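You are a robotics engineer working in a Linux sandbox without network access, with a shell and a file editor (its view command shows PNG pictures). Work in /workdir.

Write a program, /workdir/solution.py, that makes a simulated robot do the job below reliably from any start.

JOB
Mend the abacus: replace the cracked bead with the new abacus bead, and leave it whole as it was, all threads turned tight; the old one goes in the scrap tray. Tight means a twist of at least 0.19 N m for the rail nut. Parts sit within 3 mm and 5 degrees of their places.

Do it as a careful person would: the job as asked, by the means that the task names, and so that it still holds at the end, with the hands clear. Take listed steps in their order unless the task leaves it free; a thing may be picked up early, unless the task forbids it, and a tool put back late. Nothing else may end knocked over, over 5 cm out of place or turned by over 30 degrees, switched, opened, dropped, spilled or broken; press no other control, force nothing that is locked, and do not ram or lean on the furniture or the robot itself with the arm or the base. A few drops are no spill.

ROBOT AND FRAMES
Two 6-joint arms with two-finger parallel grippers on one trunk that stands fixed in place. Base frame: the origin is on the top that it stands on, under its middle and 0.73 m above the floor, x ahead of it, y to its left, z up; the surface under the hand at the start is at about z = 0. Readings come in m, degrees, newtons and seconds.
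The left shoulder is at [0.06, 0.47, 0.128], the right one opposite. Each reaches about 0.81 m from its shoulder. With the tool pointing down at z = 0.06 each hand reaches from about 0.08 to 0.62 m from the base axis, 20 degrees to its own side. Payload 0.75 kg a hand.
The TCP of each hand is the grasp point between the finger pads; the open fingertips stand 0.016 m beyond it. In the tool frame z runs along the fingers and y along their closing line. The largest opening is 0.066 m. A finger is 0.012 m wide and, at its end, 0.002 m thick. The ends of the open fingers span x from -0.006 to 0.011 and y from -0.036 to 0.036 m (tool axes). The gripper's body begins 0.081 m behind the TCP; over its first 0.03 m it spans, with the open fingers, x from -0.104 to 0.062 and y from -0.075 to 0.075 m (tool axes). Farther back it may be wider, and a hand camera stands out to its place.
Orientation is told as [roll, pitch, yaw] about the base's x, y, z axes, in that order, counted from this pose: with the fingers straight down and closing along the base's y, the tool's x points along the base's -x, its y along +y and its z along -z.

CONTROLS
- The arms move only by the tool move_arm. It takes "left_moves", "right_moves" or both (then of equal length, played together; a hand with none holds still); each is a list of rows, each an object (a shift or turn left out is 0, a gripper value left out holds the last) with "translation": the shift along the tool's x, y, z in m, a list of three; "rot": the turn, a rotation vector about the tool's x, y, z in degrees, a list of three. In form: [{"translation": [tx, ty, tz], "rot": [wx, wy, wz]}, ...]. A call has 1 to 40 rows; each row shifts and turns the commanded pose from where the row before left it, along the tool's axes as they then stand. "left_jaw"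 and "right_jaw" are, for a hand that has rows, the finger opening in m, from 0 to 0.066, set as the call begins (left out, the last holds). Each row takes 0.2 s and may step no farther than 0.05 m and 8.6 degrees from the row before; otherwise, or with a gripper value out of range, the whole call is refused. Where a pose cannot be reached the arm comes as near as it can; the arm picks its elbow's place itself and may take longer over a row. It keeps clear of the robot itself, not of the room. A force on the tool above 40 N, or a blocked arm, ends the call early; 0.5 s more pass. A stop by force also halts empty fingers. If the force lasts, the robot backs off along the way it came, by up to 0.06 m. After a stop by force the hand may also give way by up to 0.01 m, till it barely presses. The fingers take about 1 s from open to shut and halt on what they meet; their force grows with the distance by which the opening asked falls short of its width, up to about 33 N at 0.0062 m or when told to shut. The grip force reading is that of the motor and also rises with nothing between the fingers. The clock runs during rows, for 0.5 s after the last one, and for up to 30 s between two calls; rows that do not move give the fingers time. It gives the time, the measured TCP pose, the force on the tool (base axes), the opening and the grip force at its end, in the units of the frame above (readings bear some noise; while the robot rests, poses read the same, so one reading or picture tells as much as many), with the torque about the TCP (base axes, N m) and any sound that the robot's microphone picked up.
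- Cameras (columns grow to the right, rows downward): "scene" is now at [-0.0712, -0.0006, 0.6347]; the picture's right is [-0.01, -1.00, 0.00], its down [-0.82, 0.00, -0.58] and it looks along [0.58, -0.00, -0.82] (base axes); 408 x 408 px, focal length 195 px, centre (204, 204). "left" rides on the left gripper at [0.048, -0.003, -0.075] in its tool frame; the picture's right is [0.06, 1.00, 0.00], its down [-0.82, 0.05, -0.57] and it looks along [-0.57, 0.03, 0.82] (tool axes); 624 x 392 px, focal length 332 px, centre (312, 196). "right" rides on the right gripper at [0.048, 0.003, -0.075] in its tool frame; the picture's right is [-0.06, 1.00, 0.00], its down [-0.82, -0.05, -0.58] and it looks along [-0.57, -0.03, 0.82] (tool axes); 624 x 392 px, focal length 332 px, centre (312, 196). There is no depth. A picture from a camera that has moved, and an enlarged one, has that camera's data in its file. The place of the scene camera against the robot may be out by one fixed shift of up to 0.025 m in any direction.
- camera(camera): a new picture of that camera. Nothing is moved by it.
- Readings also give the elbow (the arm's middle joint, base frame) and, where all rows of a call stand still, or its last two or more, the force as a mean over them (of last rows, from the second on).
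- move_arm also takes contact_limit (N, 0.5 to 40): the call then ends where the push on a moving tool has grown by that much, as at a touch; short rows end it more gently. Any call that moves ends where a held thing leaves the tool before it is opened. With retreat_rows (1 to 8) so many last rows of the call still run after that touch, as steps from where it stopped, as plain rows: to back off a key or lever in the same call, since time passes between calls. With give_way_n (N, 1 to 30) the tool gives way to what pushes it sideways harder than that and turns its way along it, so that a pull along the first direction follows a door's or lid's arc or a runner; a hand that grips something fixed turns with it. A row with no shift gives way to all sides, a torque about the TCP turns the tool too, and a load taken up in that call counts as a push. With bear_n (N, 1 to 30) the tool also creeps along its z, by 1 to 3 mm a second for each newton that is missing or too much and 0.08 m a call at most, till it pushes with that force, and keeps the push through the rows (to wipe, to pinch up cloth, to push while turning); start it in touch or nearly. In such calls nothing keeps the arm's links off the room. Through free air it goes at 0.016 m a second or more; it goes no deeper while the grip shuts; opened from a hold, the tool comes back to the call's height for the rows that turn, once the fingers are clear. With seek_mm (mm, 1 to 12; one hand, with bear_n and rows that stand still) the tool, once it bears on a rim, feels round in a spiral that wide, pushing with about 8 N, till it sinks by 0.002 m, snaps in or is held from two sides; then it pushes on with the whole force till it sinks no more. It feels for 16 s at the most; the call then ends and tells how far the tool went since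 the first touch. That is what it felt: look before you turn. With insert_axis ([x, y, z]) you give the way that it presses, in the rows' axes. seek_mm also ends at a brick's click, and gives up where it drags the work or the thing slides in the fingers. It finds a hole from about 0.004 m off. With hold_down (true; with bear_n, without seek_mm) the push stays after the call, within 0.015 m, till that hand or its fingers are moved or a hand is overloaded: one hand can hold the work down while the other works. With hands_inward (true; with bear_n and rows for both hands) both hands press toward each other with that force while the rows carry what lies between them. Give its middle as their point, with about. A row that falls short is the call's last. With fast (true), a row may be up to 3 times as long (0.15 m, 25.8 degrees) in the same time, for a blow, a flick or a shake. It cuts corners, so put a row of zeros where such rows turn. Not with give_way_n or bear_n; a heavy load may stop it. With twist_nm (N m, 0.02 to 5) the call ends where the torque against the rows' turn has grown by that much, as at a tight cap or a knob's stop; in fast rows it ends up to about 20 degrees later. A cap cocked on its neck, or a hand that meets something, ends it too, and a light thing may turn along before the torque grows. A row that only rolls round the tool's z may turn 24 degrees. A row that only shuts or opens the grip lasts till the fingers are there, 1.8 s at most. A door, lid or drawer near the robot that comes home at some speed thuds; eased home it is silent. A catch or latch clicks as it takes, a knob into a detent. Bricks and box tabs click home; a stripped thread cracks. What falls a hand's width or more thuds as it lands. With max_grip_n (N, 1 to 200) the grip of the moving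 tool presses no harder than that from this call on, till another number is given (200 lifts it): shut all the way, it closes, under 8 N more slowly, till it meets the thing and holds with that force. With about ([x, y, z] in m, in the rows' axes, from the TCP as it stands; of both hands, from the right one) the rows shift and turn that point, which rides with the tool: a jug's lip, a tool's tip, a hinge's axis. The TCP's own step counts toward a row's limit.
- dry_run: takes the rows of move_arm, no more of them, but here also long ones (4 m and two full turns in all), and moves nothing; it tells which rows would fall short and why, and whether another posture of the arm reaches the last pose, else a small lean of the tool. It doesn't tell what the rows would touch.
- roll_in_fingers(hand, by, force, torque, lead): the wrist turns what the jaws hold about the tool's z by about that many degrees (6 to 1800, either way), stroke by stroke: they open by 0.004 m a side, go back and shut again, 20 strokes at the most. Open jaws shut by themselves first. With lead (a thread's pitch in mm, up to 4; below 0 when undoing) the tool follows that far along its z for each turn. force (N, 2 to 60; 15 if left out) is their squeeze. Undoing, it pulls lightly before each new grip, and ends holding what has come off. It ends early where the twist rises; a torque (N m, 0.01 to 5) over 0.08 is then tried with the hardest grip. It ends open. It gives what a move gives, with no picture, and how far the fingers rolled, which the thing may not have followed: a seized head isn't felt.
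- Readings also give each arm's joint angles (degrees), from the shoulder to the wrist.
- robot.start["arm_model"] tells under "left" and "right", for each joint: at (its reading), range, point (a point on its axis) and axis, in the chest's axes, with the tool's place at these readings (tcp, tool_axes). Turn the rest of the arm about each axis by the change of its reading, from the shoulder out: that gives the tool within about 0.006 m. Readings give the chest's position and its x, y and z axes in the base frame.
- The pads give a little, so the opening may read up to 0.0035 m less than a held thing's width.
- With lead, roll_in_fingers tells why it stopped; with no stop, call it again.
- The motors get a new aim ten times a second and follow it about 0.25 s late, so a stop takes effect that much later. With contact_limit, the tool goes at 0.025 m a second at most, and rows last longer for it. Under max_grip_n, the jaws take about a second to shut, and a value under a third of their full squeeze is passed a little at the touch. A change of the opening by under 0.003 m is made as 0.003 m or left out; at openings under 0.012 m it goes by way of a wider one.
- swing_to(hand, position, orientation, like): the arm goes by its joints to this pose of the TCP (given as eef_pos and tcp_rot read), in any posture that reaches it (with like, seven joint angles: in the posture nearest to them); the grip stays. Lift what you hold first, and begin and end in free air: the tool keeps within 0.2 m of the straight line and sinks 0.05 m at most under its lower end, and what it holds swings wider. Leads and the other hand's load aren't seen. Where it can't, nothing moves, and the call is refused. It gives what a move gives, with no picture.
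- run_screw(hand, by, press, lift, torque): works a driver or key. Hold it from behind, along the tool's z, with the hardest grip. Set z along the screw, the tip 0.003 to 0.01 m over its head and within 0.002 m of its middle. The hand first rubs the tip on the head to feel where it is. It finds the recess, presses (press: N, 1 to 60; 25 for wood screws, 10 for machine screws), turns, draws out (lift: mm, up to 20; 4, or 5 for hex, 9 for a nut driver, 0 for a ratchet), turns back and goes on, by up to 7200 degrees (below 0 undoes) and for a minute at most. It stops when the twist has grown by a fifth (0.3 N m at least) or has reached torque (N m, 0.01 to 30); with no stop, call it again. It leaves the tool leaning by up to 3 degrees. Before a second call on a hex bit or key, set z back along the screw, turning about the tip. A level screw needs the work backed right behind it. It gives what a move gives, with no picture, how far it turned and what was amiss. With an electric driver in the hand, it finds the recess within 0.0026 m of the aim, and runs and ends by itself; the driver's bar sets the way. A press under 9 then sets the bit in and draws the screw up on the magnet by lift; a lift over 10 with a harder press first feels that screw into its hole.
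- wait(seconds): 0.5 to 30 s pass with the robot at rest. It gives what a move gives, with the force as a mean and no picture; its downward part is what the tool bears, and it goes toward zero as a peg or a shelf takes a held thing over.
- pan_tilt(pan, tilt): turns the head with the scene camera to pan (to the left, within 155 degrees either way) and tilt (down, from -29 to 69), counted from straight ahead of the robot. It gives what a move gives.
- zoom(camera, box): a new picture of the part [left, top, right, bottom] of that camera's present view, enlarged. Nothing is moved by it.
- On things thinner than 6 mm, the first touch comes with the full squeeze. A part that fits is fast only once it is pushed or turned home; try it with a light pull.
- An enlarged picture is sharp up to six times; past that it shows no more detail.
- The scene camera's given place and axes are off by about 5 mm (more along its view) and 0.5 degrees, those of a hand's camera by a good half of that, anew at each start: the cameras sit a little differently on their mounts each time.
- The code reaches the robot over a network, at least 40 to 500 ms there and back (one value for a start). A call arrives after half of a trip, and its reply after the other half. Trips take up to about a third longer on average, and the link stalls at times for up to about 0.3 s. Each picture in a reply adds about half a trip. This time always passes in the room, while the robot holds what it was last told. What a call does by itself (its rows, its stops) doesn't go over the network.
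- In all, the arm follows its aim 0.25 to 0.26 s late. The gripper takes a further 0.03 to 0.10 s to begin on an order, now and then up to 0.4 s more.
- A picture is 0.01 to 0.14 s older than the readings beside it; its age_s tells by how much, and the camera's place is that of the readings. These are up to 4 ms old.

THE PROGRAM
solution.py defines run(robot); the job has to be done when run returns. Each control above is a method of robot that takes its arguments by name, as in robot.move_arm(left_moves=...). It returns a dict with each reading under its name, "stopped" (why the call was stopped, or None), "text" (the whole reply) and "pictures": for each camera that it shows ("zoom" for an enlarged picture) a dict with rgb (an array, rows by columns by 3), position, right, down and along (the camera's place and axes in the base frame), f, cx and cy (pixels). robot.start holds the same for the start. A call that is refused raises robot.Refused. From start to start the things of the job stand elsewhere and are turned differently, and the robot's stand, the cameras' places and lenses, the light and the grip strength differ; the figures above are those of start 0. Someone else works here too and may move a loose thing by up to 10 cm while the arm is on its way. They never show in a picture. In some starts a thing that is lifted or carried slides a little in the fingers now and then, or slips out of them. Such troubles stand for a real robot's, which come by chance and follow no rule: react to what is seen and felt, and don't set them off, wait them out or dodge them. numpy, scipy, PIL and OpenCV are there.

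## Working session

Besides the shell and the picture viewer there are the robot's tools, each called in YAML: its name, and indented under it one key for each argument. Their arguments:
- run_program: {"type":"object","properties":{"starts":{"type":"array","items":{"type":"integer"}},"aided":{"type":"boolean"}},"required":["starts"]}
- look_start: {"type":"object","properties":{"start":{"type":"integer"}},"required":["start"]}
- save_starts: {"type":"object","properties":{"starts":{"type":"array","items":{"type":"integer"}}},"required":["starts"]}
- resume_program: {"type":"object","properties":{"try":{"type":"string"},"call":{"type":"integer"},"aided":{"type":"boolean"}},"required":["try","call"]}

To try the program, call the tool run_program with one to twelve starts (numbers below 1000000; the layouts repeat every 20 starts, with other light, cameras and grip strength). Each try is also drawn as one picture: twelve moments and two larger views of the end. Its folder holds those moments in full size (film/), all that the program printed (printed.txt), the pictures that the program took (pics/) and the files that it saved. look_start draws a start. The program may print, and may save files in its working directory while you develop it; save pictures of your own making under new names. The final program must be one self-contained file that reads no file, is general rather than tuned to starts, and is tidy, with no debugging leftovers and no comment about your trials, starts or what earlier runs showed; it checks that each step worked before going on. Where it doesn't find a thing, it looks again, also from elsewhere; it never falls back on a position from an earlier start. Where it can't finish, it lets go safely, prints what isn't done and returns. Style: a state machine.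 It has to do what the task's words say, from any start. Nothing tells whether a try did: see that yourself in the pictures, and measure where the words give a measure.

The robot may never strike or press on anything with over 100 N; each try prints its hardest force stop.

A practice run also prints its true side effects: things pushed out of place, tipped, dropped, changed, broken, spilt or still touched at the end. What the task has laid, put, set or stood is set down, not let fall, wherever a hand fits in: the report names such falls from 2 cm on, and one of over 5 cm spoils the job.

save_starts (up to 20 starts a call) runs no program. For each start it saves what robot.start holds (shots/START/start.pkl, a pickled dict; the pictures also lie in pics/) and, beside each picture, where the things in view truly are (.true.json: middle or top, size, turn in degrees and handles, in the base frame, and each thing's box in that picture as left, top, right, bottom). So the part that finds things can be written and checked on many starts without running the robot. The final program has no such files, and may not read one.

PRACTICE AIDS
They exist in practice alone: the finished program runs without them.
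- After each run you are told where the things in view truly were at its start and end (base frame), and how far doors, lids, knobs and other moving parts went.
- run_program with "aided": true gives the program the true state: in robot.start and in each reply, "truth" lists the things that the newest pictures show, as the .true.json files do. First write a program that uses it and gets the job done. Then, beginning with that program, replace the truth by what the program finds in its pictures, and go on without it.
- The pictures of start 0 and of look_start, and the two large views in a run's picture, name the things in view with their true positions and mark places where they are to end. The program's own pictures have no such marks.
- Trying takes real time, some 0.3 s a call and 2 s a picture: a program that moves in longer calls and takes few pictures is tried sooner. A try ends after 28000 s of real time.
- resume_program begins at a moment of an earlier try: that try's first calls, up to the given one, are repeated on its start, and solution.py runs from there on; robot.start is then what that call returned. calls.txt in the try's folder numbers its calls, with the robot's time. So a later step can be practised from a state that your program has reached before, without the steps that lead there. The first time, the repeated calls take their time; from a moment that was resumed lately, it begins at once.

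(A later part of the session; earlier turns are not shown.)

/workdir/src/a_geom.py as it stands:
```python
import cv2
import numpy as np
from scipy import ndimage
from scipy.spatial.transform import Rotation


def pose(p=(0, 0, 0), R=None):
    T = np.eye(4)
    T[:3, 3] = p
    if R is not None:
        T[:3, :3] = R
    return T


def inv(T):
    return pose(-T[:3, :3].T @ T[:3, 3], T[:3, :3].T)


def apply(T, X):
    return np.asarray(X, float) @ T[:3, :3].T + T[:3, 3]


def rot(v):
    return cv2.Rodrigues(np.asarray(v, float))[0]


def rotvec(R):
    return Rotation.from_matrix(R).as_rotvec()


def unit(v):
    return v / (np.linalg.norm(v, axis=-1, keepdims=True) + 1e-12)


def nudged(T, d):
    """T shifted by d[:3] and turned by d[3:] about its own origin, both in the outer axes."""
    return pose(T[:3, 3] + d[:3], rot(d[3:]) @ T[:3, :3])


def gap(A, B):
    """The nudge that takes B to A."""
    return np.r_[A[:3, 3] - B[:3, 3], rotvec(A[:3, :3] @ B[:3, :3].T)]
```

```bash
cd /workdir && ls -la . src tmp | head -100 && cat build.sh
```

```text
.:
total 84
drwxr-xr-x  9 agent agent  4096 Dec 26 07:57 .
drwxr-xr-x 22 root  root   4096 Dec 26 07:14 ..
drwxr-xr-x  2 agent agent  4096 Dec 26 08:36 __pycache__
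-rwxr-xr-x  1 agent agent   124 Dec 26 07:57 build.sh
-rw-r--r--  1 agent agent   756 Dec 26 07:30 mont.py
drwxr-xr-x  2 agent agent  4096 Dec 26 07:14 pics
drwxr-xr-x 33 agent agent  4096 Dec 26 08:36 runs
drwxr-xr-x 22 agent agent  4096 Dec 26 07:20 shots
-rw-r--r--  1 agent agent 35629 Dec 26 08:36 solution.py
drwxr-xr-x  2 agent agent  4096 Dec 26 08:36 src
drwxr-xr-x  3 agent agent  4096 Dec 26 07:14 start0
drwxr-xr-x  2 agent agent  4096 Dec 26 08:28 tmp

src:
total 68
drwxr-xr-x 2 agent agent  4096 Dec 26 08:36 .
drwxr-xr-x 9 agent agent  4096 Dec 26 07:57 ..
-rw-r--r-- 1 agent agent   880 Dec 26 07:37 a_geom.py
-rw-r--r-- 1 agent agent 19981 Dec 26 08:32 b_vision.py
-rw-r--r-- 1 agent agent 13297 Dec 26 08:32 c_arm.py
-rw-r--r-- 1 agent agent  3032 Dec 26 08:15 x0.py
-rw-r--r-- 1 agent agent  2922 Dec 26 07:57 x1.py
-rw-r--r-- 1 agent agent  4053 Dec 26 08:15 x2.py
-rw-r--r-- 1 agent agent  2235 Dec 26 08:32 x3.py
-rw-r--r-- 1 agent agent  1471 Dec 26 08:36 x4.py

tmp:
total 63348
drwxr-xr-x 2 agent agent     4096 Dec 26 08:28 .
drwxr-xr-x 9 agent agent     4096 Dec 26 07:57 ..
-rw-r--r-- 1 agent agent  3627368 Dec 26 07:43 004_start0.png
-rw-r--r-- 1 agent agent  2036362 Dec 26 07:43 004_start3.png
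-rw-r--r-- 1 agent agent  3170674 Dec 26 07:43 004_start4.png
-rw-r--r-- 1 agent agent  2366223 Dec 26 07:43 005_start0.png
-rw-r--r-- 1 agent agent  3440390 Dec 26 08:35 a.png
-rw-r--r-- 1 agent agent  1247730 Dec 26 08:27 b.png
-rw-r--r-- 1 agent agent     2302 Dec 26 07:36 ba.py
-rw-r--r-- 1 agent agent      850 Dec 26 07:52 bl.py
-rw-r--r-- 1 agent agent      721 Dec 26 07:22 crop.py
-rw-r--r-- 1 agent agent     1021 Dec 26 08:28 d2.py
-rw-r--r-- 1 agent agent     2894 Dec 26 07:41 dims.py
-rw-r--r-- 1 agent agent     1910 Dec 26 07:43 err.py
-rw-r--r-- 1 agent agent      759 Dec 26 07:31 f.py
-rw-r--r-- 1 agent agent 44053797 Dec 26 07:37 fing.pkl
-rw-r--r-- 1 agent agent     1065 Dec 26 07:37 fing.py
-rw-r--r-- 1 agent agent     2915 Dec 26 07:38 fing2.py
-rw-r--r-- 1 agent agent    11194 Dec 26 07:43 fits.pkl
-rw-r--r-- 1 agent agent    89092 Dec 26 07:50 fr.pkl
-rw-r--r-- 1 agent agent     1367 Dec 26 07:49 fr.py
-rw-r--r-- 1 agent agent     1475 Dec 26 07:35 k.py
-rw-r--r-- 1 agent agent      914 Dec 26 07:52 kp.py
-rw-r--r-- 1 agent agent  4743878 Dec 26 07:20 scenes.png
-rw-r--r-- 1 agent agent     2292 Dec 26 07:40 t1.py
#!/bin/sh
cd /workdir; cat src/a_geom.py src/b_vision.py src/c_arm.py "$@" > solution.py; python3 -m py_compile solution.py
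```

```bash
cd /workdir && cat src/a_geom.py src/b_vision.py
```

```text
import cv2
import numpy as np
from scipy import ndimage
from scipy.spatial.transform import Rotation


def pose(p=(0, 0, 0), R=None):
    T = np.eye(4)
    T[:3, 3] = p
    if R is not None:
        T[:3, :3] = R
    return T


def inv(T):
    return pose(-T[:3, :3].T @ T[:3, 3], T[:3, :3].T)


def apply(T, X):
    return np.asarray(X, float) @ T[:3, :3].T + T[:3, 3]


def rot(v):
    return cv2.Rodrigues(np.asarray(v, float))[0]


def rotvec(R):
    return Rotation.from_matrix(R).as_rotvec()


def unit(v):
    return v / (np.linalg.norm(v, axis=-1, keepdims=True) + 1e-12)


def nudged(T, d):
    """T shifted by d[:3] and turned by d[3:] about its own origin, both in the outer axes."""
    return pose(T[:3, 3] + d[:3], rot(d[3:]) @ T[:3, :3])


def gap(A, B):
    """The nudge that takes B to A."""
    return np.r_[A[:3, 3] - B[:3, 3], rotvec(A[:3, :3] @ B[:3, :3].T)]


# ---------------------------------------------------------------- shapes
TABLE, DARK, WOOD, BEAD, BRASS, STEEL, CANE, HOLE, HIDDEN = range(9)
TINT = np.array([[125, 148, 125], [55, 46, 42], [185, 145, 95], [140, 75, 28], [165, 118, 25],
                 [130, 125, 122], [150, 130, 80], [20, 15, 10], [0, 0, 0]], float)
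KIND = np.array([0, 1, 2, 2, 2, 3, 3, 1, 3])      # green, dark, warm, anything

DIM = dict(board_x=.0448, board_y=.1396, board_z=.0077, screw_x=.034, screw_y=.13, screw_r=.0035,
           block_x=.0272, block_y0=.0821, block_y1=.1168, block_z=.057, post_y=.088, frame_y=.1039, frame_x=.01495,
           bead_r=.014, bead_flat=.0068, bead_band=.0024, bead_hole=.0035, rod_r=.00255, rod_top=.1582, rod_tip=.0013, rod_cone=.0045,
           stud_r=.003, stud_top=.174, stud_tip=.00205, stud_cone=.0015, rail_hole=.003, stud_hole=.0034,
           nut_r=.0124, nut_top=.0119, nut_boss=.009, nut_neck=.005, nut_cham=.0006, nut_hole=.0033, nut_h=.015,
           rail_z=.149, rail_h=.014, bead_h=.017, beam_z=.065, stud_y=.096, pitch=.034)


class Shape:
    """Boxes and turned solids with upright axes, and the edges that they show."""

    def __init__(self):
        self.boxes, self.bands, self.lines, self.rings = [], [], [], []

    def box(self, a, b, material):
        lo, hi = np.minimum(a, b), np.maximum(a, b)
        self.boxes.append([*lo, *hi, material])
        for k in range(3):
            for pick in ((0, 0), (0, 1), (1, 0), (1, 1)):
                p = np.where(np.insert(pick, k, 0), hi, lo)
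                self.lines.append([p, np.where(np.arange(3) == k, hi, p)])
        return self

    def lathe(self, at, profile, material):
        x, y, z = at
        for (r0, z0), (r1, z1) in zip(profile, profile[1:]):
            self.bands.append([x, y, r0, r1, z + z0, z + z1, material])
        self.rings += [[x, y, z + h, r] for r, h in profile if r > 0]
        return self

    def spot(self, at, radius, material):
        return self.lathe(at, [(radius, 2e-5), (0, 2e-5)], material)

    def bead(self, at, material=BEAD, hole=True):
        g = DIM
        h = g['bead_h']
        self.lathe(at, [(0, 0), (g['bead_flat'], 0), (g['bead_r'], h / 2 - g['bead_band']), (g['bead_r'], h / 2 + g['bead_band']),
                        (g['bead_flat'], h), (0, h)], material)
        return self.spot(np.add(at, (0, 0, h)), g['bead_hole'], HOLE) if hole else self

    def nut(self, at):
        g = DIM
        h = g['nut_h']
        self.lathe(at, [(0, 0), (g['nut_boss'], 0), (g['nut_boss'], g['nut_neck']), (g['nut_r'], g['nut_neck']),
                        (g['nut_r'], h - g['nut_cham']), (g['nut_top'], h), (0, h)], BRASS)
        return self.spot(np.add(at, (0, 0, h)), g['nut_hole'], HOLE)

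    def rail(self, at):
        g = DIM
        top = np.add(at, (0, 0, g['rail_h']))
        half = np.array([g['frame_x'], g['frame_y'], 0])
        self.box(np.subtract(at, half), top + half, DARK)
        for k in range(-2, 3):
            self.spot(top + (0, k * g['pitch'], 0), g['rail_hole'], HOLE)
        for side in (-1, 1):
            self.spot(top + (0, side * g['stud_y'], 0), g['stud_hole'], HOLE)
        return self

    def cast(self, eye, rays):
        """How far along each ray from the eye the shape is met, and the material there."""
        hits, materials = [np.full((len(rays), 1), np.inf)], [[TABLE]]
        with np.errstate(divide='ignore', invalid='ignore'):
            if self.boxes:
                B = np.array(self.boxes)
                a, b = ((B[None, :, k:k + 3] - eye) / rays[:, None] for k in (0, 3))
                enter, leave = np.minimum(a, b).max(2), np.maximum(a, b).min(2)
                hits.append(np.where((enter < leave) & (enter > 0), enter, np.inf))
                materials.append(B[:, 6])
            if self.bands:
                B = np.array(self.bands)
                flat = B[:, 4] == B[:, 5]
                dx, dy, dz = rays.T[:, :, None]
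                x, y, r0, r1, z0, z1, material = B[flat].T
                t = (z0 - eye[2]) / dz
                r = np.hypot(eye[0] - x + t * dx, eye[1] - y + t * dy)
                hits.append(np.where(((r - r0) * (r - r1) <= 0) & (t > 0), t, np.inf))
                materials.append(material)
                x, y, r0, r1, z0, z1, material = B[~flat].T
                slope = (r1 - r0) / (z1 - z0)
                ex, ey, er = eye[0] - x, eye[1] - y, r0 + slope * (eye[2] - z0)
                a = dx * dx + dy * dy - (slope * dz) ** 2
                b = ex * dx + ey * dy - er * slope * dz
                t = (-b - np.sqrt(b * b - a * (ex * ex + ey * ey - er * er))) / a
                z = eye[2] + t * dz
                hits.append(np.where(((z - z0) * (z - z1) <= 0) & (t > 0), t, np.inf))
                materials.append(material)
        hits = np.hstack(hits)
        first = hits.argmin(1)
        return hits[np.arange(len(rays)), first], np.concatenate(materials).astype(int)[first]

    def outline(self, eye, step):
        """Points on edges and contours, about the angle `step` apart as seen from the eye, with their tangents."""
        lines, points, tangents = list(self.lines), [], []
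        for x, y, r0, r1, z0, z1, _ in self.bands:
            away = np.hypot(eye[0] - x, eye[1] - y) + 1e-9
            c = 2 if z0 == z1 else (r0 + (r1 - r0) * (eye[2] - z0) / (z1 - z0)) / away
            if abs(c) < 1:
                for a in np.arctan2(eye[1] - y, eye[0] - x) + np.array([-1, 1]) * np.arccos(c):
                    lines.append([np.array([x + r * np.cos(a), y + r * np.sin(a), z]) for r, z in ((r0, z0), (r1, z1))])
        for a, b in lines:
            n = min(int(np.arccos(min(1, unit(a - eye) @ unit(b - eye))) / step / 1.5), 120)
            points.append(a + (b - a) * ((np.arange(n) + .5) / max(n, 1))[:, None])
            tangents.append(np.tile(unit(b - a), (n, 1)))
        for x, y, z, r in self.rings:
            n = int(np.clip(6.3 * r / np.linalg.norm(eye - (x, y, z)) / step, 8, 120))
            a = np.arange(n) * 2 * np.pi / n
            points.append(np.c_[x + r * np.cos(a), y + r * np.sin(a), np.full(n, z)])
            tangents.append(np.c_[-np.sin(a), np.cos(a), 0 * a])
        return np.vstack(points), np.vstack(tangents)


def add_stand(s):
    g = DIM
    s.box((-g['board_x'], -g['board_y'], 0), (g['board_x'], g['board_y'], g['board_z']), WOOD)
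    for side in (-1, 1):
        s.box((-g['frame_x'], side * g['frame_y'], g['board_z']), (g['frame_x'], side * g['block_y1'], g['block_z']), WOOD)
        for face in (-1, 1):
            s.box((face * g['frame_x'], side * g['block_y0'], g['board_z']), (face * g['block_x'], side * g['block_y1'], g['block_z']), WOOD)
            s.spot((face * g['screw_x'], side * g['screw_y'], g['board_z']), g['screw_r'], HIDDEN)
    return s


def add_frame(s, columns, rail, nuts):
    """`columns` lists the beads over the beam, rod by rod and from below; `nuts` tells by side how far each nut is raised."""
    g = DIM
    s.box((-g['frame_x'], -g['post_y'], g['board_z']), (g['frame_x'], g['post_y'], .024), DARK)
    s.box((-.012, -g['post_y'], .053), (.012, g['post_y'], g['beam_z']), HIDDEN)
    for side in (-1, 1):
        s.box((-g['frame_x'], side * g['post_y'], g['board_z']), (g['frame_x'], side * g['frame_y'], g['rail_z']), DARK)
        s.lathe((0, side * g['stud_y'], 0), [(g['stud_r'], g['rail_z']), (g['stud_r'], g['stud_top'] - g['stud_cone']), (g['stud_tip'], g['stud_top']), (0, g['stud_top'])], STEEL)
        if side in nuts:
            s.nut((0, side * g['stud_y'], g['rail_z'] + g['rail_h'] + nuts[side]))
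    for k, column in enumerate(columns):
        y = (k - 2) * g['pitch']
        s.lathe((0, y, 0), [(g['rod_r'], .024), (g['rod_r'], g['rod_top'] - g['rod_cone']), (g['rod_tip'], g['rod_top']), (0, g['rod_top'])], CANE)
        s.bead((0, y, .024), hole=False)
        for level, material in enumerate(column):
            s.bead((0, y, g['beam_z'] + level * g['bead_h']), material, hole=False)
    return s.rail((0, 0, g['rail_z'])) if rail else s


# ---------------------------------------------------------------- pictures
FINGER_EDGES = np.array([[[7.50, 0, 18.74], [15.11, 16.42, -19.06]],
                         [[7.13, 0, 14.36], [-1.70, -.18, 13.94]],
                         [[-1.58, -.05, 13.19], [-22.75, 5.88, -44.33]]]) / 1000


def step(x, width):
    return 1 / (1 + np.exp(np.clip(-x / width, -30, 30)))


class Picture:
    """One picture with its lens; points are given in the camera's axes."""

    def __init__(self, shot, table=None):
        self.rgb = shot['rgb'].astype(np.float32)
        self.f, self.centre = shot['f'], np.array([shot['cx'], shot['cy']]) - .5
        U, _, V = np.linalg.svd(np.array([shot['right'], shot['down'], shot['along']]).T)
        self.told = pose(shot['position'], U @ V)
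        self.size = np.array(self.rgb.shape[1::-1])
        self.blind = np.zeros(self.rgb.shape[:2], np.uint8)
        self.table = self.table_colour() if table is None else table
        logs = np.log((cv2.GaussianBlur(self.rgb, (0, 0), 1) + 6) / (self.table + 6)).astype(np.float32)
        self.light, self.red, self.blue = logs[..., 1], logs[..., 0] - logs[..., 1], logs[..., 2] - logs[..., 1]
        warm = step(self.red - self.blue - .58, .06) * step(self.light + self.red + 1.0, .1) * step(-self.blue - .1, .04)
        green = step(.11 - self.red, .02) * step(self.light + .75, .1)
        dark = (1 - warm) * (1 - green) * step(-.3 - self.light, .1)
        self.kinds = np.dstack([green + .6 * (1 - green) * (1 - warm) * (1 - dark), dark, warm, 0 * warm + .5])

    def table_colour(self):
        c = self.rgb[::4, ::4].reshape(-1, 3) + 1
        c = c[c[:, 1] > 60]
        red = np.log(c[:, 0] / c[:, 1])
        return np.median(c[red < np.percentile(red, 5) + .06], 0)

    def pixels(self, X):
        return self.f * X[..., :2] / np.maximum(X[..., 2:], 1e-3) + self.centre

    def rays(self, u):
        u = np.asarray(u, float)
        return unit(np.concatenate([(u - self.centre) / self.f, np.ones_like(u[..., :1])], -1))

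    def shows(self, u, margin=3):
        inside = ((u > margin) & (u < self.size - 1 - margin)).all(-1)
        k = np.clip(u, 0, self.size - 1).astype(int)
        return inside & (self.blind[k[..., 1], k[..., 0]] == 0)

    def colours(self, u):
        u = np.asarray(u, np.float32)
        return cv2.remap(self.rgb, u[..., 0], u[..., 1], cv2.INTER_LINEAR, borderMode=cv2.BORDER_REPLICATE)

    def hide_fingers(self, mount, width):
        (a0, a1), (b0, b1), (c0, c1) = FINGER_EDGES
        for side in (-1, 1):
            corners = np.array([a1, b0, b1, c1, c1 + (0, 0, -.015), (0, .09, -.06), (.03, .09, -.045), (.024, .02, -.036)])
            u = self.pixels(apply(inv(mount), (corners + (0, width / 2, 0)) * (1, side, 1)))
            cv2.fillPoly(self.blind, [np.round(u).astype(np.int32)], 1)
        self.blind = cv2.dilate(self.blind, np.ones((3, 3), np.uint8), iterations=int(self.f / 332 * 2 + 3))

    def edges(self, u, normals, contrast, reach):
        """Offsets along the normals to the edges that have the given colour steps (any step where that is zero)."""
        offsets = np.arange(-reach - 3, reach + 3.1, .5)
        grid = u[:, None] + normals[:, None] * offsets[:, None]
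        along = normals[:, None, ::-1] * (1, -1)
        profile = sum(self.colours(grid + k * along) for k in (-1, 0, 1)) / 3
        slope = ndimage.gaussian_filter1d(profile, 1.8, axis=1, order=1) * 2
        signed = np.abs(contrast).sum(1) > 0
        strength = np.where(signed[:, None], (slope * unit(contrast)[:, None]).sum(2), np.linalg.norm(slope, axis=2))
        before, middle, after = strength[:, 5:-7], strength[:, 6:-6], strength[:, 7:-5]
        peaks = np.where((middle >= before) & (middle > after), np.minimum(middle, 25 + .1 * middle), 0)
        at = np.arange(len(u)), (peaks * np.exp(-.7 * (offsets[6:-6] / reach) ** 2)).argmax(1)
        fine = .25 * (before[at] - after[at]) / (before[at] - 2 * middle[at] + after[at] - 1e-6)
        return offsets[6:-6][at[1]] + np.clip(fine, -.25, .25), peaks[at]


# ---------------------------------------------------------------- fitting shapes to pictures
def trace(bodies, eye, rays):
    """The nearest of the (shape, pose) bodies along each ray: distance, material and body."""
    hits = [shape.cast(apply(inv(T), eye), rays @ T[:3, :3]) for shape, T in bodies]
    depth, material = np.array([h[0] for h in hits]), np.array([h[1] for h in hits])
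    first = depth.argmin(0)
    at = first, np.arange(len(rays))
    return depth[at], material[at], first


def pixel_rates(pic, X, pivot, axes):
    """How the pixels of points X move as their body is nudged about the pivot along the given axes."""
    J = np.zeros((len(X), 2, 3))
    J[:, 0, 0] = J[:, 1, 1] = 1
    J[:, :, 2] = -X[:, :2] / X[:, 2:]
    J *= pic.f / X[:, 2, None, None]
    return np.concatenate([J @ axes, np.cross((X - pivot)[:, None], J) @ axes], 2)


class Fit:
    """The pose of a shape in a camera's axes, drawn from its picture and from a guess of known spread.

    The spread is told for shifts along and turns about the shape's own axes, the turns going about `pivot`."""

    def __init__(self, pic, shape, guess, spread, others=(), pivot=(0, 0, 0), creases=False):
        self.pic, self.shape, self.others, self.creases = pic, shape, list(others), creases
        self.spread, self.pivot, self.axes = np.asarray(spread, float), apply(guess, pivot), guess[:3, :3]
        self.guess, self.T, self.offset = guess, guess, np.zeros(6)
        self.share, self.count, self.information = 0, 0, np.diag(self.spread ** -2)

    def set(self, offset):
        self.offset = offset
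        R = rot(self.axes @ offset[3:])
        self.T = pose(self.pivot - R @ self.pivot + self.axes @ offset[:3], R) @ self.guess

    def rates(self, X):
        return pixel_rates(self.pic, X, self.pivot + self.axes @ self.offset[:3], self.axes)

    def seen(self, u):
        return trace([(self.shape, self.T)] + self.others, np.zeros(3), self.pic.rays(u))

    def visible_edges(self, spacing):
        """Visible edge points in the shape's axes, their normals in the picture and the colour steps across them."""
        pic = self.pic
        points, tangents = self.shape.outline(inv(self.T)[:3, 3], spacing / pic.f)
        X = apply(self.T, points)
        u = pic.pixels(X)
        normals = unit(pic.pixels(apply(self.T, points + 1e-5 * tangents)) - u)[:, ::-1] * (1, -1)
        keep = np.flatnonzero(pic.shows(u) & (X[:, 2] > .02))
        depth, _, _ = self.seen(u[keep])
        keep = keep[depth > np.linalg.norm(X[keep], axis=1) - 2e-4]
        points, u, normals = points[keep], u[keep], normals[keep]
        (_, a, _), (_, b, _) = self.seen(u - 1.5 * normals), self.seen(u + 1.5 * normals)
        keep = (a != HIDDEN) & (b != HIDDEN) & ((a != b) | (self.creases & (a != TABLE)))
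        return points[keep], normals[keep], (TINT[b] - TINT[a])[keep]

    def search(self, scales=(10, 5, 2.5)):
        """Coarse stage: lay the shape's green, dark and warm regions over those of the picture."""
        pic, chance = self.pic, np.random.default_rng(0)
        cloud = np.diag(self.spread ** 2)
        for scale in scales:
            points, normals, _ = self.visible_edges(6)
            if len(points) < 12:
                break
            pick = chance.integers(len(points), size=500)
            u = pic.pixels(apply(self.T, points[pick])) + normals[pick] * scale * chance.choice([-1.5, -.8, .8, 1.5], (500, 1))
            depth, material, body = self.seen(u)
            depth = np.where(np.isfinite(depth), depth, np.linalg.norm(apply(self.T, points[pick]), axis=1))
            keep = (body == 0) & pic.shows(u)
            if keep.sum() < 20:
                break
            u, kind = u[keep], KIND[material[keep]]
            J = self.rates(pic.rays(u) * depth[keep, None]).astype(np.float32)
            maps = cv2.GaussianBlur(np.where(pic.blind[..., None], .5, pic.kinds).astype(np.float32), (0, 0), scale * .4)
            maps[[0, -1]] = maps[:, [0, -1]] = .5
            best = np.zeros(6)
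            for _ in range(3):
                tries = chance.multivariate_normal(best, cloud, 1500)
                tries[0] = best
                v = np.clip(u[..., None] + J @ tries.T.astype(np.float32) + .5, 0, pic.size[:, None] - 1).astype(int)
                score = maps[v[:, 1], v[:, 0], kind[:, None]].mean(0) - .003 * (((self.offset + tries) / self.spread) ** 2).sum(1)
                elite = tries[np.argsort(-score)[:50]]
                best, cloud = elite[:8].mean(0), 1.5 * np.cov(elite.T)
            self.set(self.offset + best)
            cloud = 2 * cloud + np.diag((.03 * self.spread) ** 2)
        return self

    def refine(self, reaches=(5, 3, 2)):
        """Fine stage: pull the shape's edges onto those of the picture."""
        pic = self.pic
        for reach in reaches:
            points, normals, contrast = self.visible_edges(4)
            if len(points) < 12:
                self.share = self.count = 0
                break
            u = pic.pixels(apply(self.T, points))
            offsets, strength = pic.edges(u, normals, contrast, reach)
            found, trust = u + normals * offsets[:, None], np.clip((strength - 2) / 8, 0, 1)
            for _ in range(6):
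                X = apply(self.T, points)
                miss = ((found - pic.pixels(X)) * normals).sum(1)
                J = (self.rates(X) * normals[..., None]).sum(1)
                weight = trust / (1 + (miss / (.25 * reach)) ** 2)
                self.information = (J.T * weight) @ J + np.diag(self.spread ** -2)
                self.set(self.offset + np.linalg.solve(self.information, (J.T * weight) @ miss - self.offset / self.spread ** 2))
            good = (np.abs(miss) < 1.2) & (trust > .1)
            self.share, self.count = good.mean(), good.sum()
            self.debug = points, normals, found, trust, good
        return self


def nominal_mount(hand):
    side = 1 if hand == 'left' else -1
    right, along = unit(np.array([.06 * side, .9982, 0])), np.array([-.5737, .0345 * side, .8184])
    along = unit(along - right * (along @ right))
    return pose((.0476, -.0028 * side, -.076), np.array([right, np.cross(along, right), along]).T)


def fit_mount(nominal, views):
    """The camera's true pose on the hand, from the fingers' edges in (picture, opening) views, and the share of edges found."""
    spread = np.array([.002] * 3 + [.005] * 3)
    a, b = FINGER_EDGES[:, 0, None], FINGER_EDGES[:, 1, None]
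    points = (a + (b - a) * np.linspace(.1, .9, 14)[:, None]).reshape(-1, 3)
    tangents = np.repeat(b - a, 14, 1).reshape(-1, 3)
    offset = np.zeros(6)
    for reach in (22, 12, 6, 3, 3):
        rows = []
        T = inv(nudged(nominal, offset))
        for pic, width in views:
            for side in (-1, 1):
                place = lambda P: apply(T, (P + (0, width / 2, 0)) * (1, side, 1))
                X = place(points)
                u = pic.pixels(X)
                normals = unit(pic.pixels(place(points + 1e-3 * tangents)) - u)[:, ::-1] * (1, -1)
                normals *= np.sign(((u - pic.pixels(place(np.array([0, .006, -.005])))) * normals).sum(1))[:, None]
                miss, strength = pic.edges(u, normals, np.ones((len(u), 3)), reach)
                J = -(pixel_rates(pic, X, np.zeros(3), T[:3, :3]) * normals[..., None]).sum(1)
                rows.append(np.c_[J, miss, strength > 12][pic.shows(u)])
        rows = np.vstack(rows)
        J, miss, trust = rows[:, :6], rows[:, 6], rows[:, 7]
        change = np.zeros(6)
        for k in range(12):
            weight = 4 * trust / (1 + ((miss - J @ change) / max(.5, reach * .7 ** k)) ** 2)
            change = np.linalg.solve((J.T * weight) @ J + np.diag(spread ** -2), (J.T * weight) @ miss - offset / spread ** 2)
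        offset += change
    return nudged(nominal, offset), np.mean(trust * (np.abs(miss) < 1))
```

```bash
cd /workdir && cat src/c_arm.py
```

```text
# ---------------------------------------------------------------- arms
HANDS = ('left', 'right')
JOINTS = [0, 1, 3, 4, 5, 6]
DOWN = np.diag([-1., 1, -1])
UP = np.array([0, 0, 1.])
FRICTION = np.radians([.25, .58, .52, .19, .17, .35])      # how far a joint trails its aim, either way
SLIP = np.radians([.13, .2, .18, .07, .08, .12])           # how unevenly a joint makes a small step
STRETCH = .592                                             # the farthest that the wrist is sent from the shoulder


def grasp_pose(p, yaw, pitch=0):
    """Fingers down at p; the camera looks toward `yaw`, and `pitch` swings the fingertips that way."""
    return pose(p, rot(UP * yaw) @ rot((0, -pitch, 0)) @ DOWN)


def heading(T):
    return np.arctan2(-T[0, 1], T[1, 1])


def wrap(angle):
    return (angle + np.pi) % (2 * np.pi) - np.pi


class Chain:
    """The joints of one arm."""

    def __init__(self, model, chest):
        self.axes = unit(np.array(model['axis'])[JOINTS])
        self.points = np.array(model['point'])[JOINTS] + chest
        self.zero = np.radians(model['at'])[JOINTS]
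        self.limits = np.radians(model['range'])[JOINTS]
        U, _, V = np.linalg.svd(np.array(model['tool_axes']).T)
        self.tool = pose(model['tcp'] + chest, U @ V)
        self.shoulder = self.points[1]
        self.wrist = apply(inv(self.tool), self.points[4])

    def forward(self, q):
        """The tool's pose, its rates by joint, and the joints' places."""
        T, axes, points = np.eye(4), [], []
        for axis, point, angle in zip(self.axes, self.points, q - self.zero):
            axes.append(T[:3, :3] @ axis)
            points.append(apply(T, point))
            R = rot(axis * angle)
            T = T @ pose(point - R @ point, R)
        T = T @ self.tool
        return T, np.c_[np.cross(axes, T[:3, 3] - points), axes].T, np.array(points)

    def levers(self, q):
        """How far out from the shoulder and from the elbow the wrist's weight hangs."""
        points = self.forward(q)[2]
        out = np.hypot(*(points[[4, 2]] - self.shoulder)[:, :2].T)
        return np.array([0, out[0], out[0] - out[1], 0, 0, 0])

    def solve(self, T, q, forward=None):
        for _ in range(40):
            now, J = (forward or self.forward)(q)[:2]
            miss = gap(T, now)
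            if np.abs(miss).max() < 2e-6:
                break
            change = np.linalg.solve(J.T @ J + 1e-6 * np.eye(6), J.T @ miss)
            q = q + change / max(1, np.abs(change).max() / .3)
        return q

    def stretch(self, T):
        return np.linalg.norm(apply(T, self.wrist) - self.shoulder)

    def azimuth(self, p):
        return np.arctan2(*(np.asarray(p)[:2] - self.shoulder[:2])[::-1])

    def within_reach(self, T):
        """T, leant about the TCP toward the shoulder as far as the arm's length asks."""
        a = self.azimuth(T[:3, 3])
        for lean in np.radians(np.arange(0, 50, .25)):
            leant = nudged(T, np.array([0, 0, 0, np.sin(a), -np.cos(a), 0]) * lean)
            if self.stretch(leant) <= STRETCH:
                break
        return leant


class Belief:
    """A Kalman filter for where the abacus stands and for how each hand truly lies against its readings.

    Per arm it holds six joint offsets, the give of shoulder and elbow under weight, and a rest that fades as the arm moves."""
    REST = np.array([.0012] * 3 + [.004] * 3)

    def __init__(self):
        arm = np.r_[np.radians([2, 1.5, 1.5, 3.5, 2, 3.5]), .03, .03, self.REST]
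        self.x = np.zeros(31)
        self.P = np.diag(np.r_[.015, .015, .04, arm, arm] ** 2)

    @property
    def abacus(self):
        return pose((*self.x[:2], 0), rot(UP * self.x[2]))

    def jolt(self):
        """The frame has been touched, so it may have shifted in its stand."""
        self.P[:3, :3] += np.diag([.0006, .0007, .004]) ** 2

    @staticmethod
    def part(arm):
        return 3 + 14 * HANDS.index(arm.hand) + np.arange(14)

    def true(self, arm, q):
        """The true pose of the tool at the read joints q, its rates by joint and its rates by state."""
        x, levers = self.x[self.part(arm)], arm.chain.levers(q)
        T, J, _ = arm.chain.forward(q + x[:6] + levers * np.r_[0, x[6:8], 0, 0, 0])
        H = np.zeros((6, len(self.x)))
        H[:, self.part(arm)] = np.c_[J, (J * levers)[:, 1:3], np.eye(6)]
        return nudged(T, x[8:]), J, H

    def against_abacus(self, arm):
        """The rates by state of the tool's pose against the abacus, in the axes of the abacus."""
        T, _, H = self.true(arm, arm.q)
        H[:2, :2] = -np.eye(2)
        H[:, 2] = -np.r_[np.cross(UP, T[:3, 3] - self.abacus[:3, 3]), UP]
        return np.kron(np.eye(2), self.abacus[:3, :3].T) @ H

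    def fade(self, arm, travel):
        keep, rest = np.exp(-travel / 1.2), self.part(arm)[8:]
        self.x[rest] *= keep
        self.P[rest] *= keep
        self.P[:, rest] *= keep
        self.P[rest, rest] += (1 - keep ** 2) * self.REST ** 2

    def learn(self, H, miss, noise):
        gain = self.P @ H.T @ np.linalg.inv(H @ self.P @ H.T + noise)
        self.x += gain @ miss
        self.P -= gain @ H @ self.P
        self.P = (self.P + self.P.T) / 2


class Arm:
    """Moves one hand to true poses, making up for the sag and the friction of its joints."""

    def __init__(self, robot, hand, belief):
        self.robot, self.hand, self.belief = robot, hand, belief
        self.chain = Chain(robot.start['arm_model'][hand], np.array(robot.start['chest position']))
        self.q = self.chain.zero
        self.read(robot.start)
        self.aim, self.aim_known, self.bias, self.slack = self.q, False, np.zeros(6), np.zeros(6)
        self.told_mount = inv(self.chain.forward(self.q)[0]) @ Picture(robot.start['pictures'][hand]).told
        self.mount = self.told_mount
        belief.learn(self.true(self.q)[2][:3], np.zeros(3), np.eye(3) * .006 ** 2)

    # readings
    def locate(self, T, near):
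        q = self.chain.solve(T, near)
        self.belief.fade(self, np.linalg.norm(q - self.q))
        self.q = q

    def read(self, reply):
        R = Rotation.from_euler('xyz', reply[self.hand + '_tcp_rot'], degrees=True).as_matrix() @ DOWN
        self.locate(pose(reply[self.hand + '_eef_pos'], R), np.radians(reply[self.hand + '_joint angles'])[JOINTS])
        self.width, self.reply = reply[self.hand + '_width'], reply
        return reply

    def picture(self):
        pic = Picture(self.robot.camera(camera=self.hand)['pictures'][self.hand])
        self.locate(pic.told @ inv(self.told_mount), self.q)
        pic.hide_fingers(self.mount, self.width)
        return pic

    def true(self, q):
        return self.belief.true(self, q)

    @property
    def T(self):
        return self.true(self.q)[0]

    @property
    def eye(self):
        return self.T @ self.mount

    def miss(self, T, point=(0, 0, 0)):
        """How far a point of the tool, and the tool's turn, are from what T asks, and the rates of that by joint."""
        now, J, _ = self.true(self.q)
        J = np.r_[J[:3] + np.cross(J[3:].T, now[:3, :3] @ point).T, J[3:]]
        return np.r_[apply(T, point) - apply(now, point), gap(T, now)[3:]], J

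    # the aim of the joints, which they trail by their sag and their slack
    def sag(self, q):
        return self.bias + np.radians([0, .6, -.5, 0, 0, 0]) + np.radians([0, -3.6, 0, 0, 0, 0]) * self.chain.levers(q)

    def rebias(self, way):
        """After a move in free air; `way` is the direction in which each joint last moved, or 0."""
        lag = self.aim - self.q - self.sag(self.q)
        self.slack = np.where(way == 0, np.clip(lag, -FRICTION, FRICTION), way * FRICTION)
        self.bias = np.clip(self.bias + lag - self.slack, -.015, .015)

    def lose_aim(self):
        self.aim, self.aim_known, self.slack = self.q, False, np.clip(-self.sag(self.q), -FRICTION, FRICTION)

    def set_aim(self):
        """Tell the robot the aim outright; only in free air."""
        aim = self.q + self.sag(self.q)
        T = self.chain.forward(aim)[0]
        angles = Rotation.from_matrix(T[:3, :3] @ DOWN).as_euler('xyz', degrees=True)
        try:
            self.read(self.robot.swing_to(hand=self.hand, position=T[:3, 3].tolist(), orientation=angles.tolist(),
                                          like=np.insert(np.degrees(aim), 2, 0).tolist()))
        except self.robot.Refused:
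            return
        self.aim, self.aim_known = aim, True
        self.rebias(np.zeros(6))

    def rows(self, aims):
        poses, rows = [self.chain.forward(q)[0] for q in [self.aim] + aims], []
        for a, b in zip(poses, poses[1:]):
            d = gap(inv(a) @ b, np.eye(4))
            n = int(max(np.linalg.norm(d[:3]) / .045, np.linalg.norm(d[3:]) / .145)) + 1
            rows += [{'translation': (rot(-d[3:] * k / n) @ d[:3] / n).tolist(), 'rot': np.degrees(d[3:] / n).tolist()} for k in range(n)]
        return rows

    def play(self, rows, aim, jaw=None, **options):
        """True unless the robot stopped on the way."""
        if jaw is not None:
            options[self.hand + '_jaw'] = float(jaw)
        self.aim = aim
        for k in range(0, len(rows), 40):
            if self.read(self.robot.move_arm(**{self.hand + '_moves': rows[k:k + 40]}, **options))['stopped']:
                self.lose_aim()
                return False
        return True

    # moves
    def grip(self, jaw, force=200):
        return self.play([{}], self.aim, jaw, max_grip_n=force)

    def roll(self, angle, jaw, pause, **options):
        """Set the jaws, pause for some rows, then turn the wrist alone; a positive angle is clockwise as seen from above."""
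        n = int(abs(angle) / np.radians(23.9)) + 1
        T, J, _ = self.chain.forward(self.aim)
        change = np.eye(6)[5] * angle * np.sign(J[3:, 5] @ T[:3, 2])
        self.slack[5] = np.sign(change[5]) * FRICTION[5]
        return self.play([{}] * pause + [{'rot': [0, 0, float(np.degrees(angle) / n)]}] * n, self.aim + change, jaw, **options)

    def follow(self, poses, jaw=None, free=True):
        """Pass through true poses that lie close together; `free` tells that nothing holds the hand back."""
        start, q, slack, aims = self.q, self.q, self.slack, []
        for T in poses:
            before, q = q, self.chain.solve(T, q, self.true)
            slack = np.clip(slack + 6 * (q - before), -FRICTION, FRICTION)
            aims.append(q + self.sag(q) + slack)
        self.slack = slack
        if not self.play(self.rows(aims), aims[-1], jaw):
            return False
        if free:
            self.rebias(np.sign(slack) * (np.abs(slack) == FRICTION) * (np.abs(self.q - start) > .001))
        return True

    def line(self, T, pace=.01, jaw=None, free=True):
        """Go straight to T, at most `pace` in a row."""
        now = self.T
        d = gap(T, now)
        n = int(max(np.linalg.norm(d[:3]) / pace, np.linalg.norm(d[3:]) / .1)) + 1
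        return self.follow([nudged(now, d * (k + 1) / n) for k in range(n)], jaw, free)

    def route(self, start, end, height):
        """Poses that lead up from `start`, across at the given height, and down to `end`."""
        ends = []
        for T in (start, end):
            azimuth = self.chain.azimuth(T[:3, 3])
            yaw = azimuth + wrap(heading(T) - azimuth)
            ends.append(np.r_[T[:3, 3], yaw, rotvec(rot(-UP * yaw) @ T[:3, :3] @ DOWN)])
        tops = [np.r_[e[:2], max(e[2], height), e[3:]] for e in ends]
        way = []
        for a, b in zip([ends[0]] + tops, tops + [ends[1]]):
            n = int(max(np.linalg.norm((b - a)[:3]) / .03, np.linalg.norm((b - a)[3:]) / .13) + .99)
            way += [a + (b - a) * (k + 1) / n for k in range(n)] + [b] * min(n, 2)
        return [self.chain.within_reach(pose(w[:3], rot(UP * w[3]) @ rot(w[4:]) @ DOWN)) for w in way[:-1] or ends[1:]]

    def settle(self, T, across=.001, height=.0015, tilt=.02, turn=.02, point=(0, 0, 0), tries=8):
        """In free air, step those joints that bring the tool within the given bounds of T most surely."""
        bounds = np.array([across, across, height, tilt, tilt, turn])
        for k in range(tries + 1):
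            miss, J = self.miss(T, point)
            miss, J = miss / bounds, J / bounds[:, None]
            if max(np.hypot(*miss[:2]), abs(miss[2]), np.hypot(*miss[3:5]), abs(miss[5])) <= 1:
                return True
            if k == tries or np.abs(self.bias).max() >= .015 and k:
                return False
            options = []
            for pick in range(1, 64):
                use = (pick >> np.arange(6)) & 1
                change = np.linalg.solve((J * use).T @ (J * use) + 300 * np.eye(6), (J * use).T @ miss)
                risk = use * SLIP * np.where(change * self.slack > 0, .6, 1)
                options.append((((miss - J @ change) ** 2).sum() + ((J * risk) ** 2).sum(), change * use))
            change = min(options, key=lambda option: option[0])[1]
            way, before = np.sign(change), self.q
            aim = self.aim + change + way * np.maximum(.8 * (FRICTION - way * self.slack), .1 * FRICTION)
            if not self.play(self.rows([aim]), aim):
                return False
            self.rebias(way * ((self.q - before) * way > np.minimum(.3 * np.abs(change), .001)))
```

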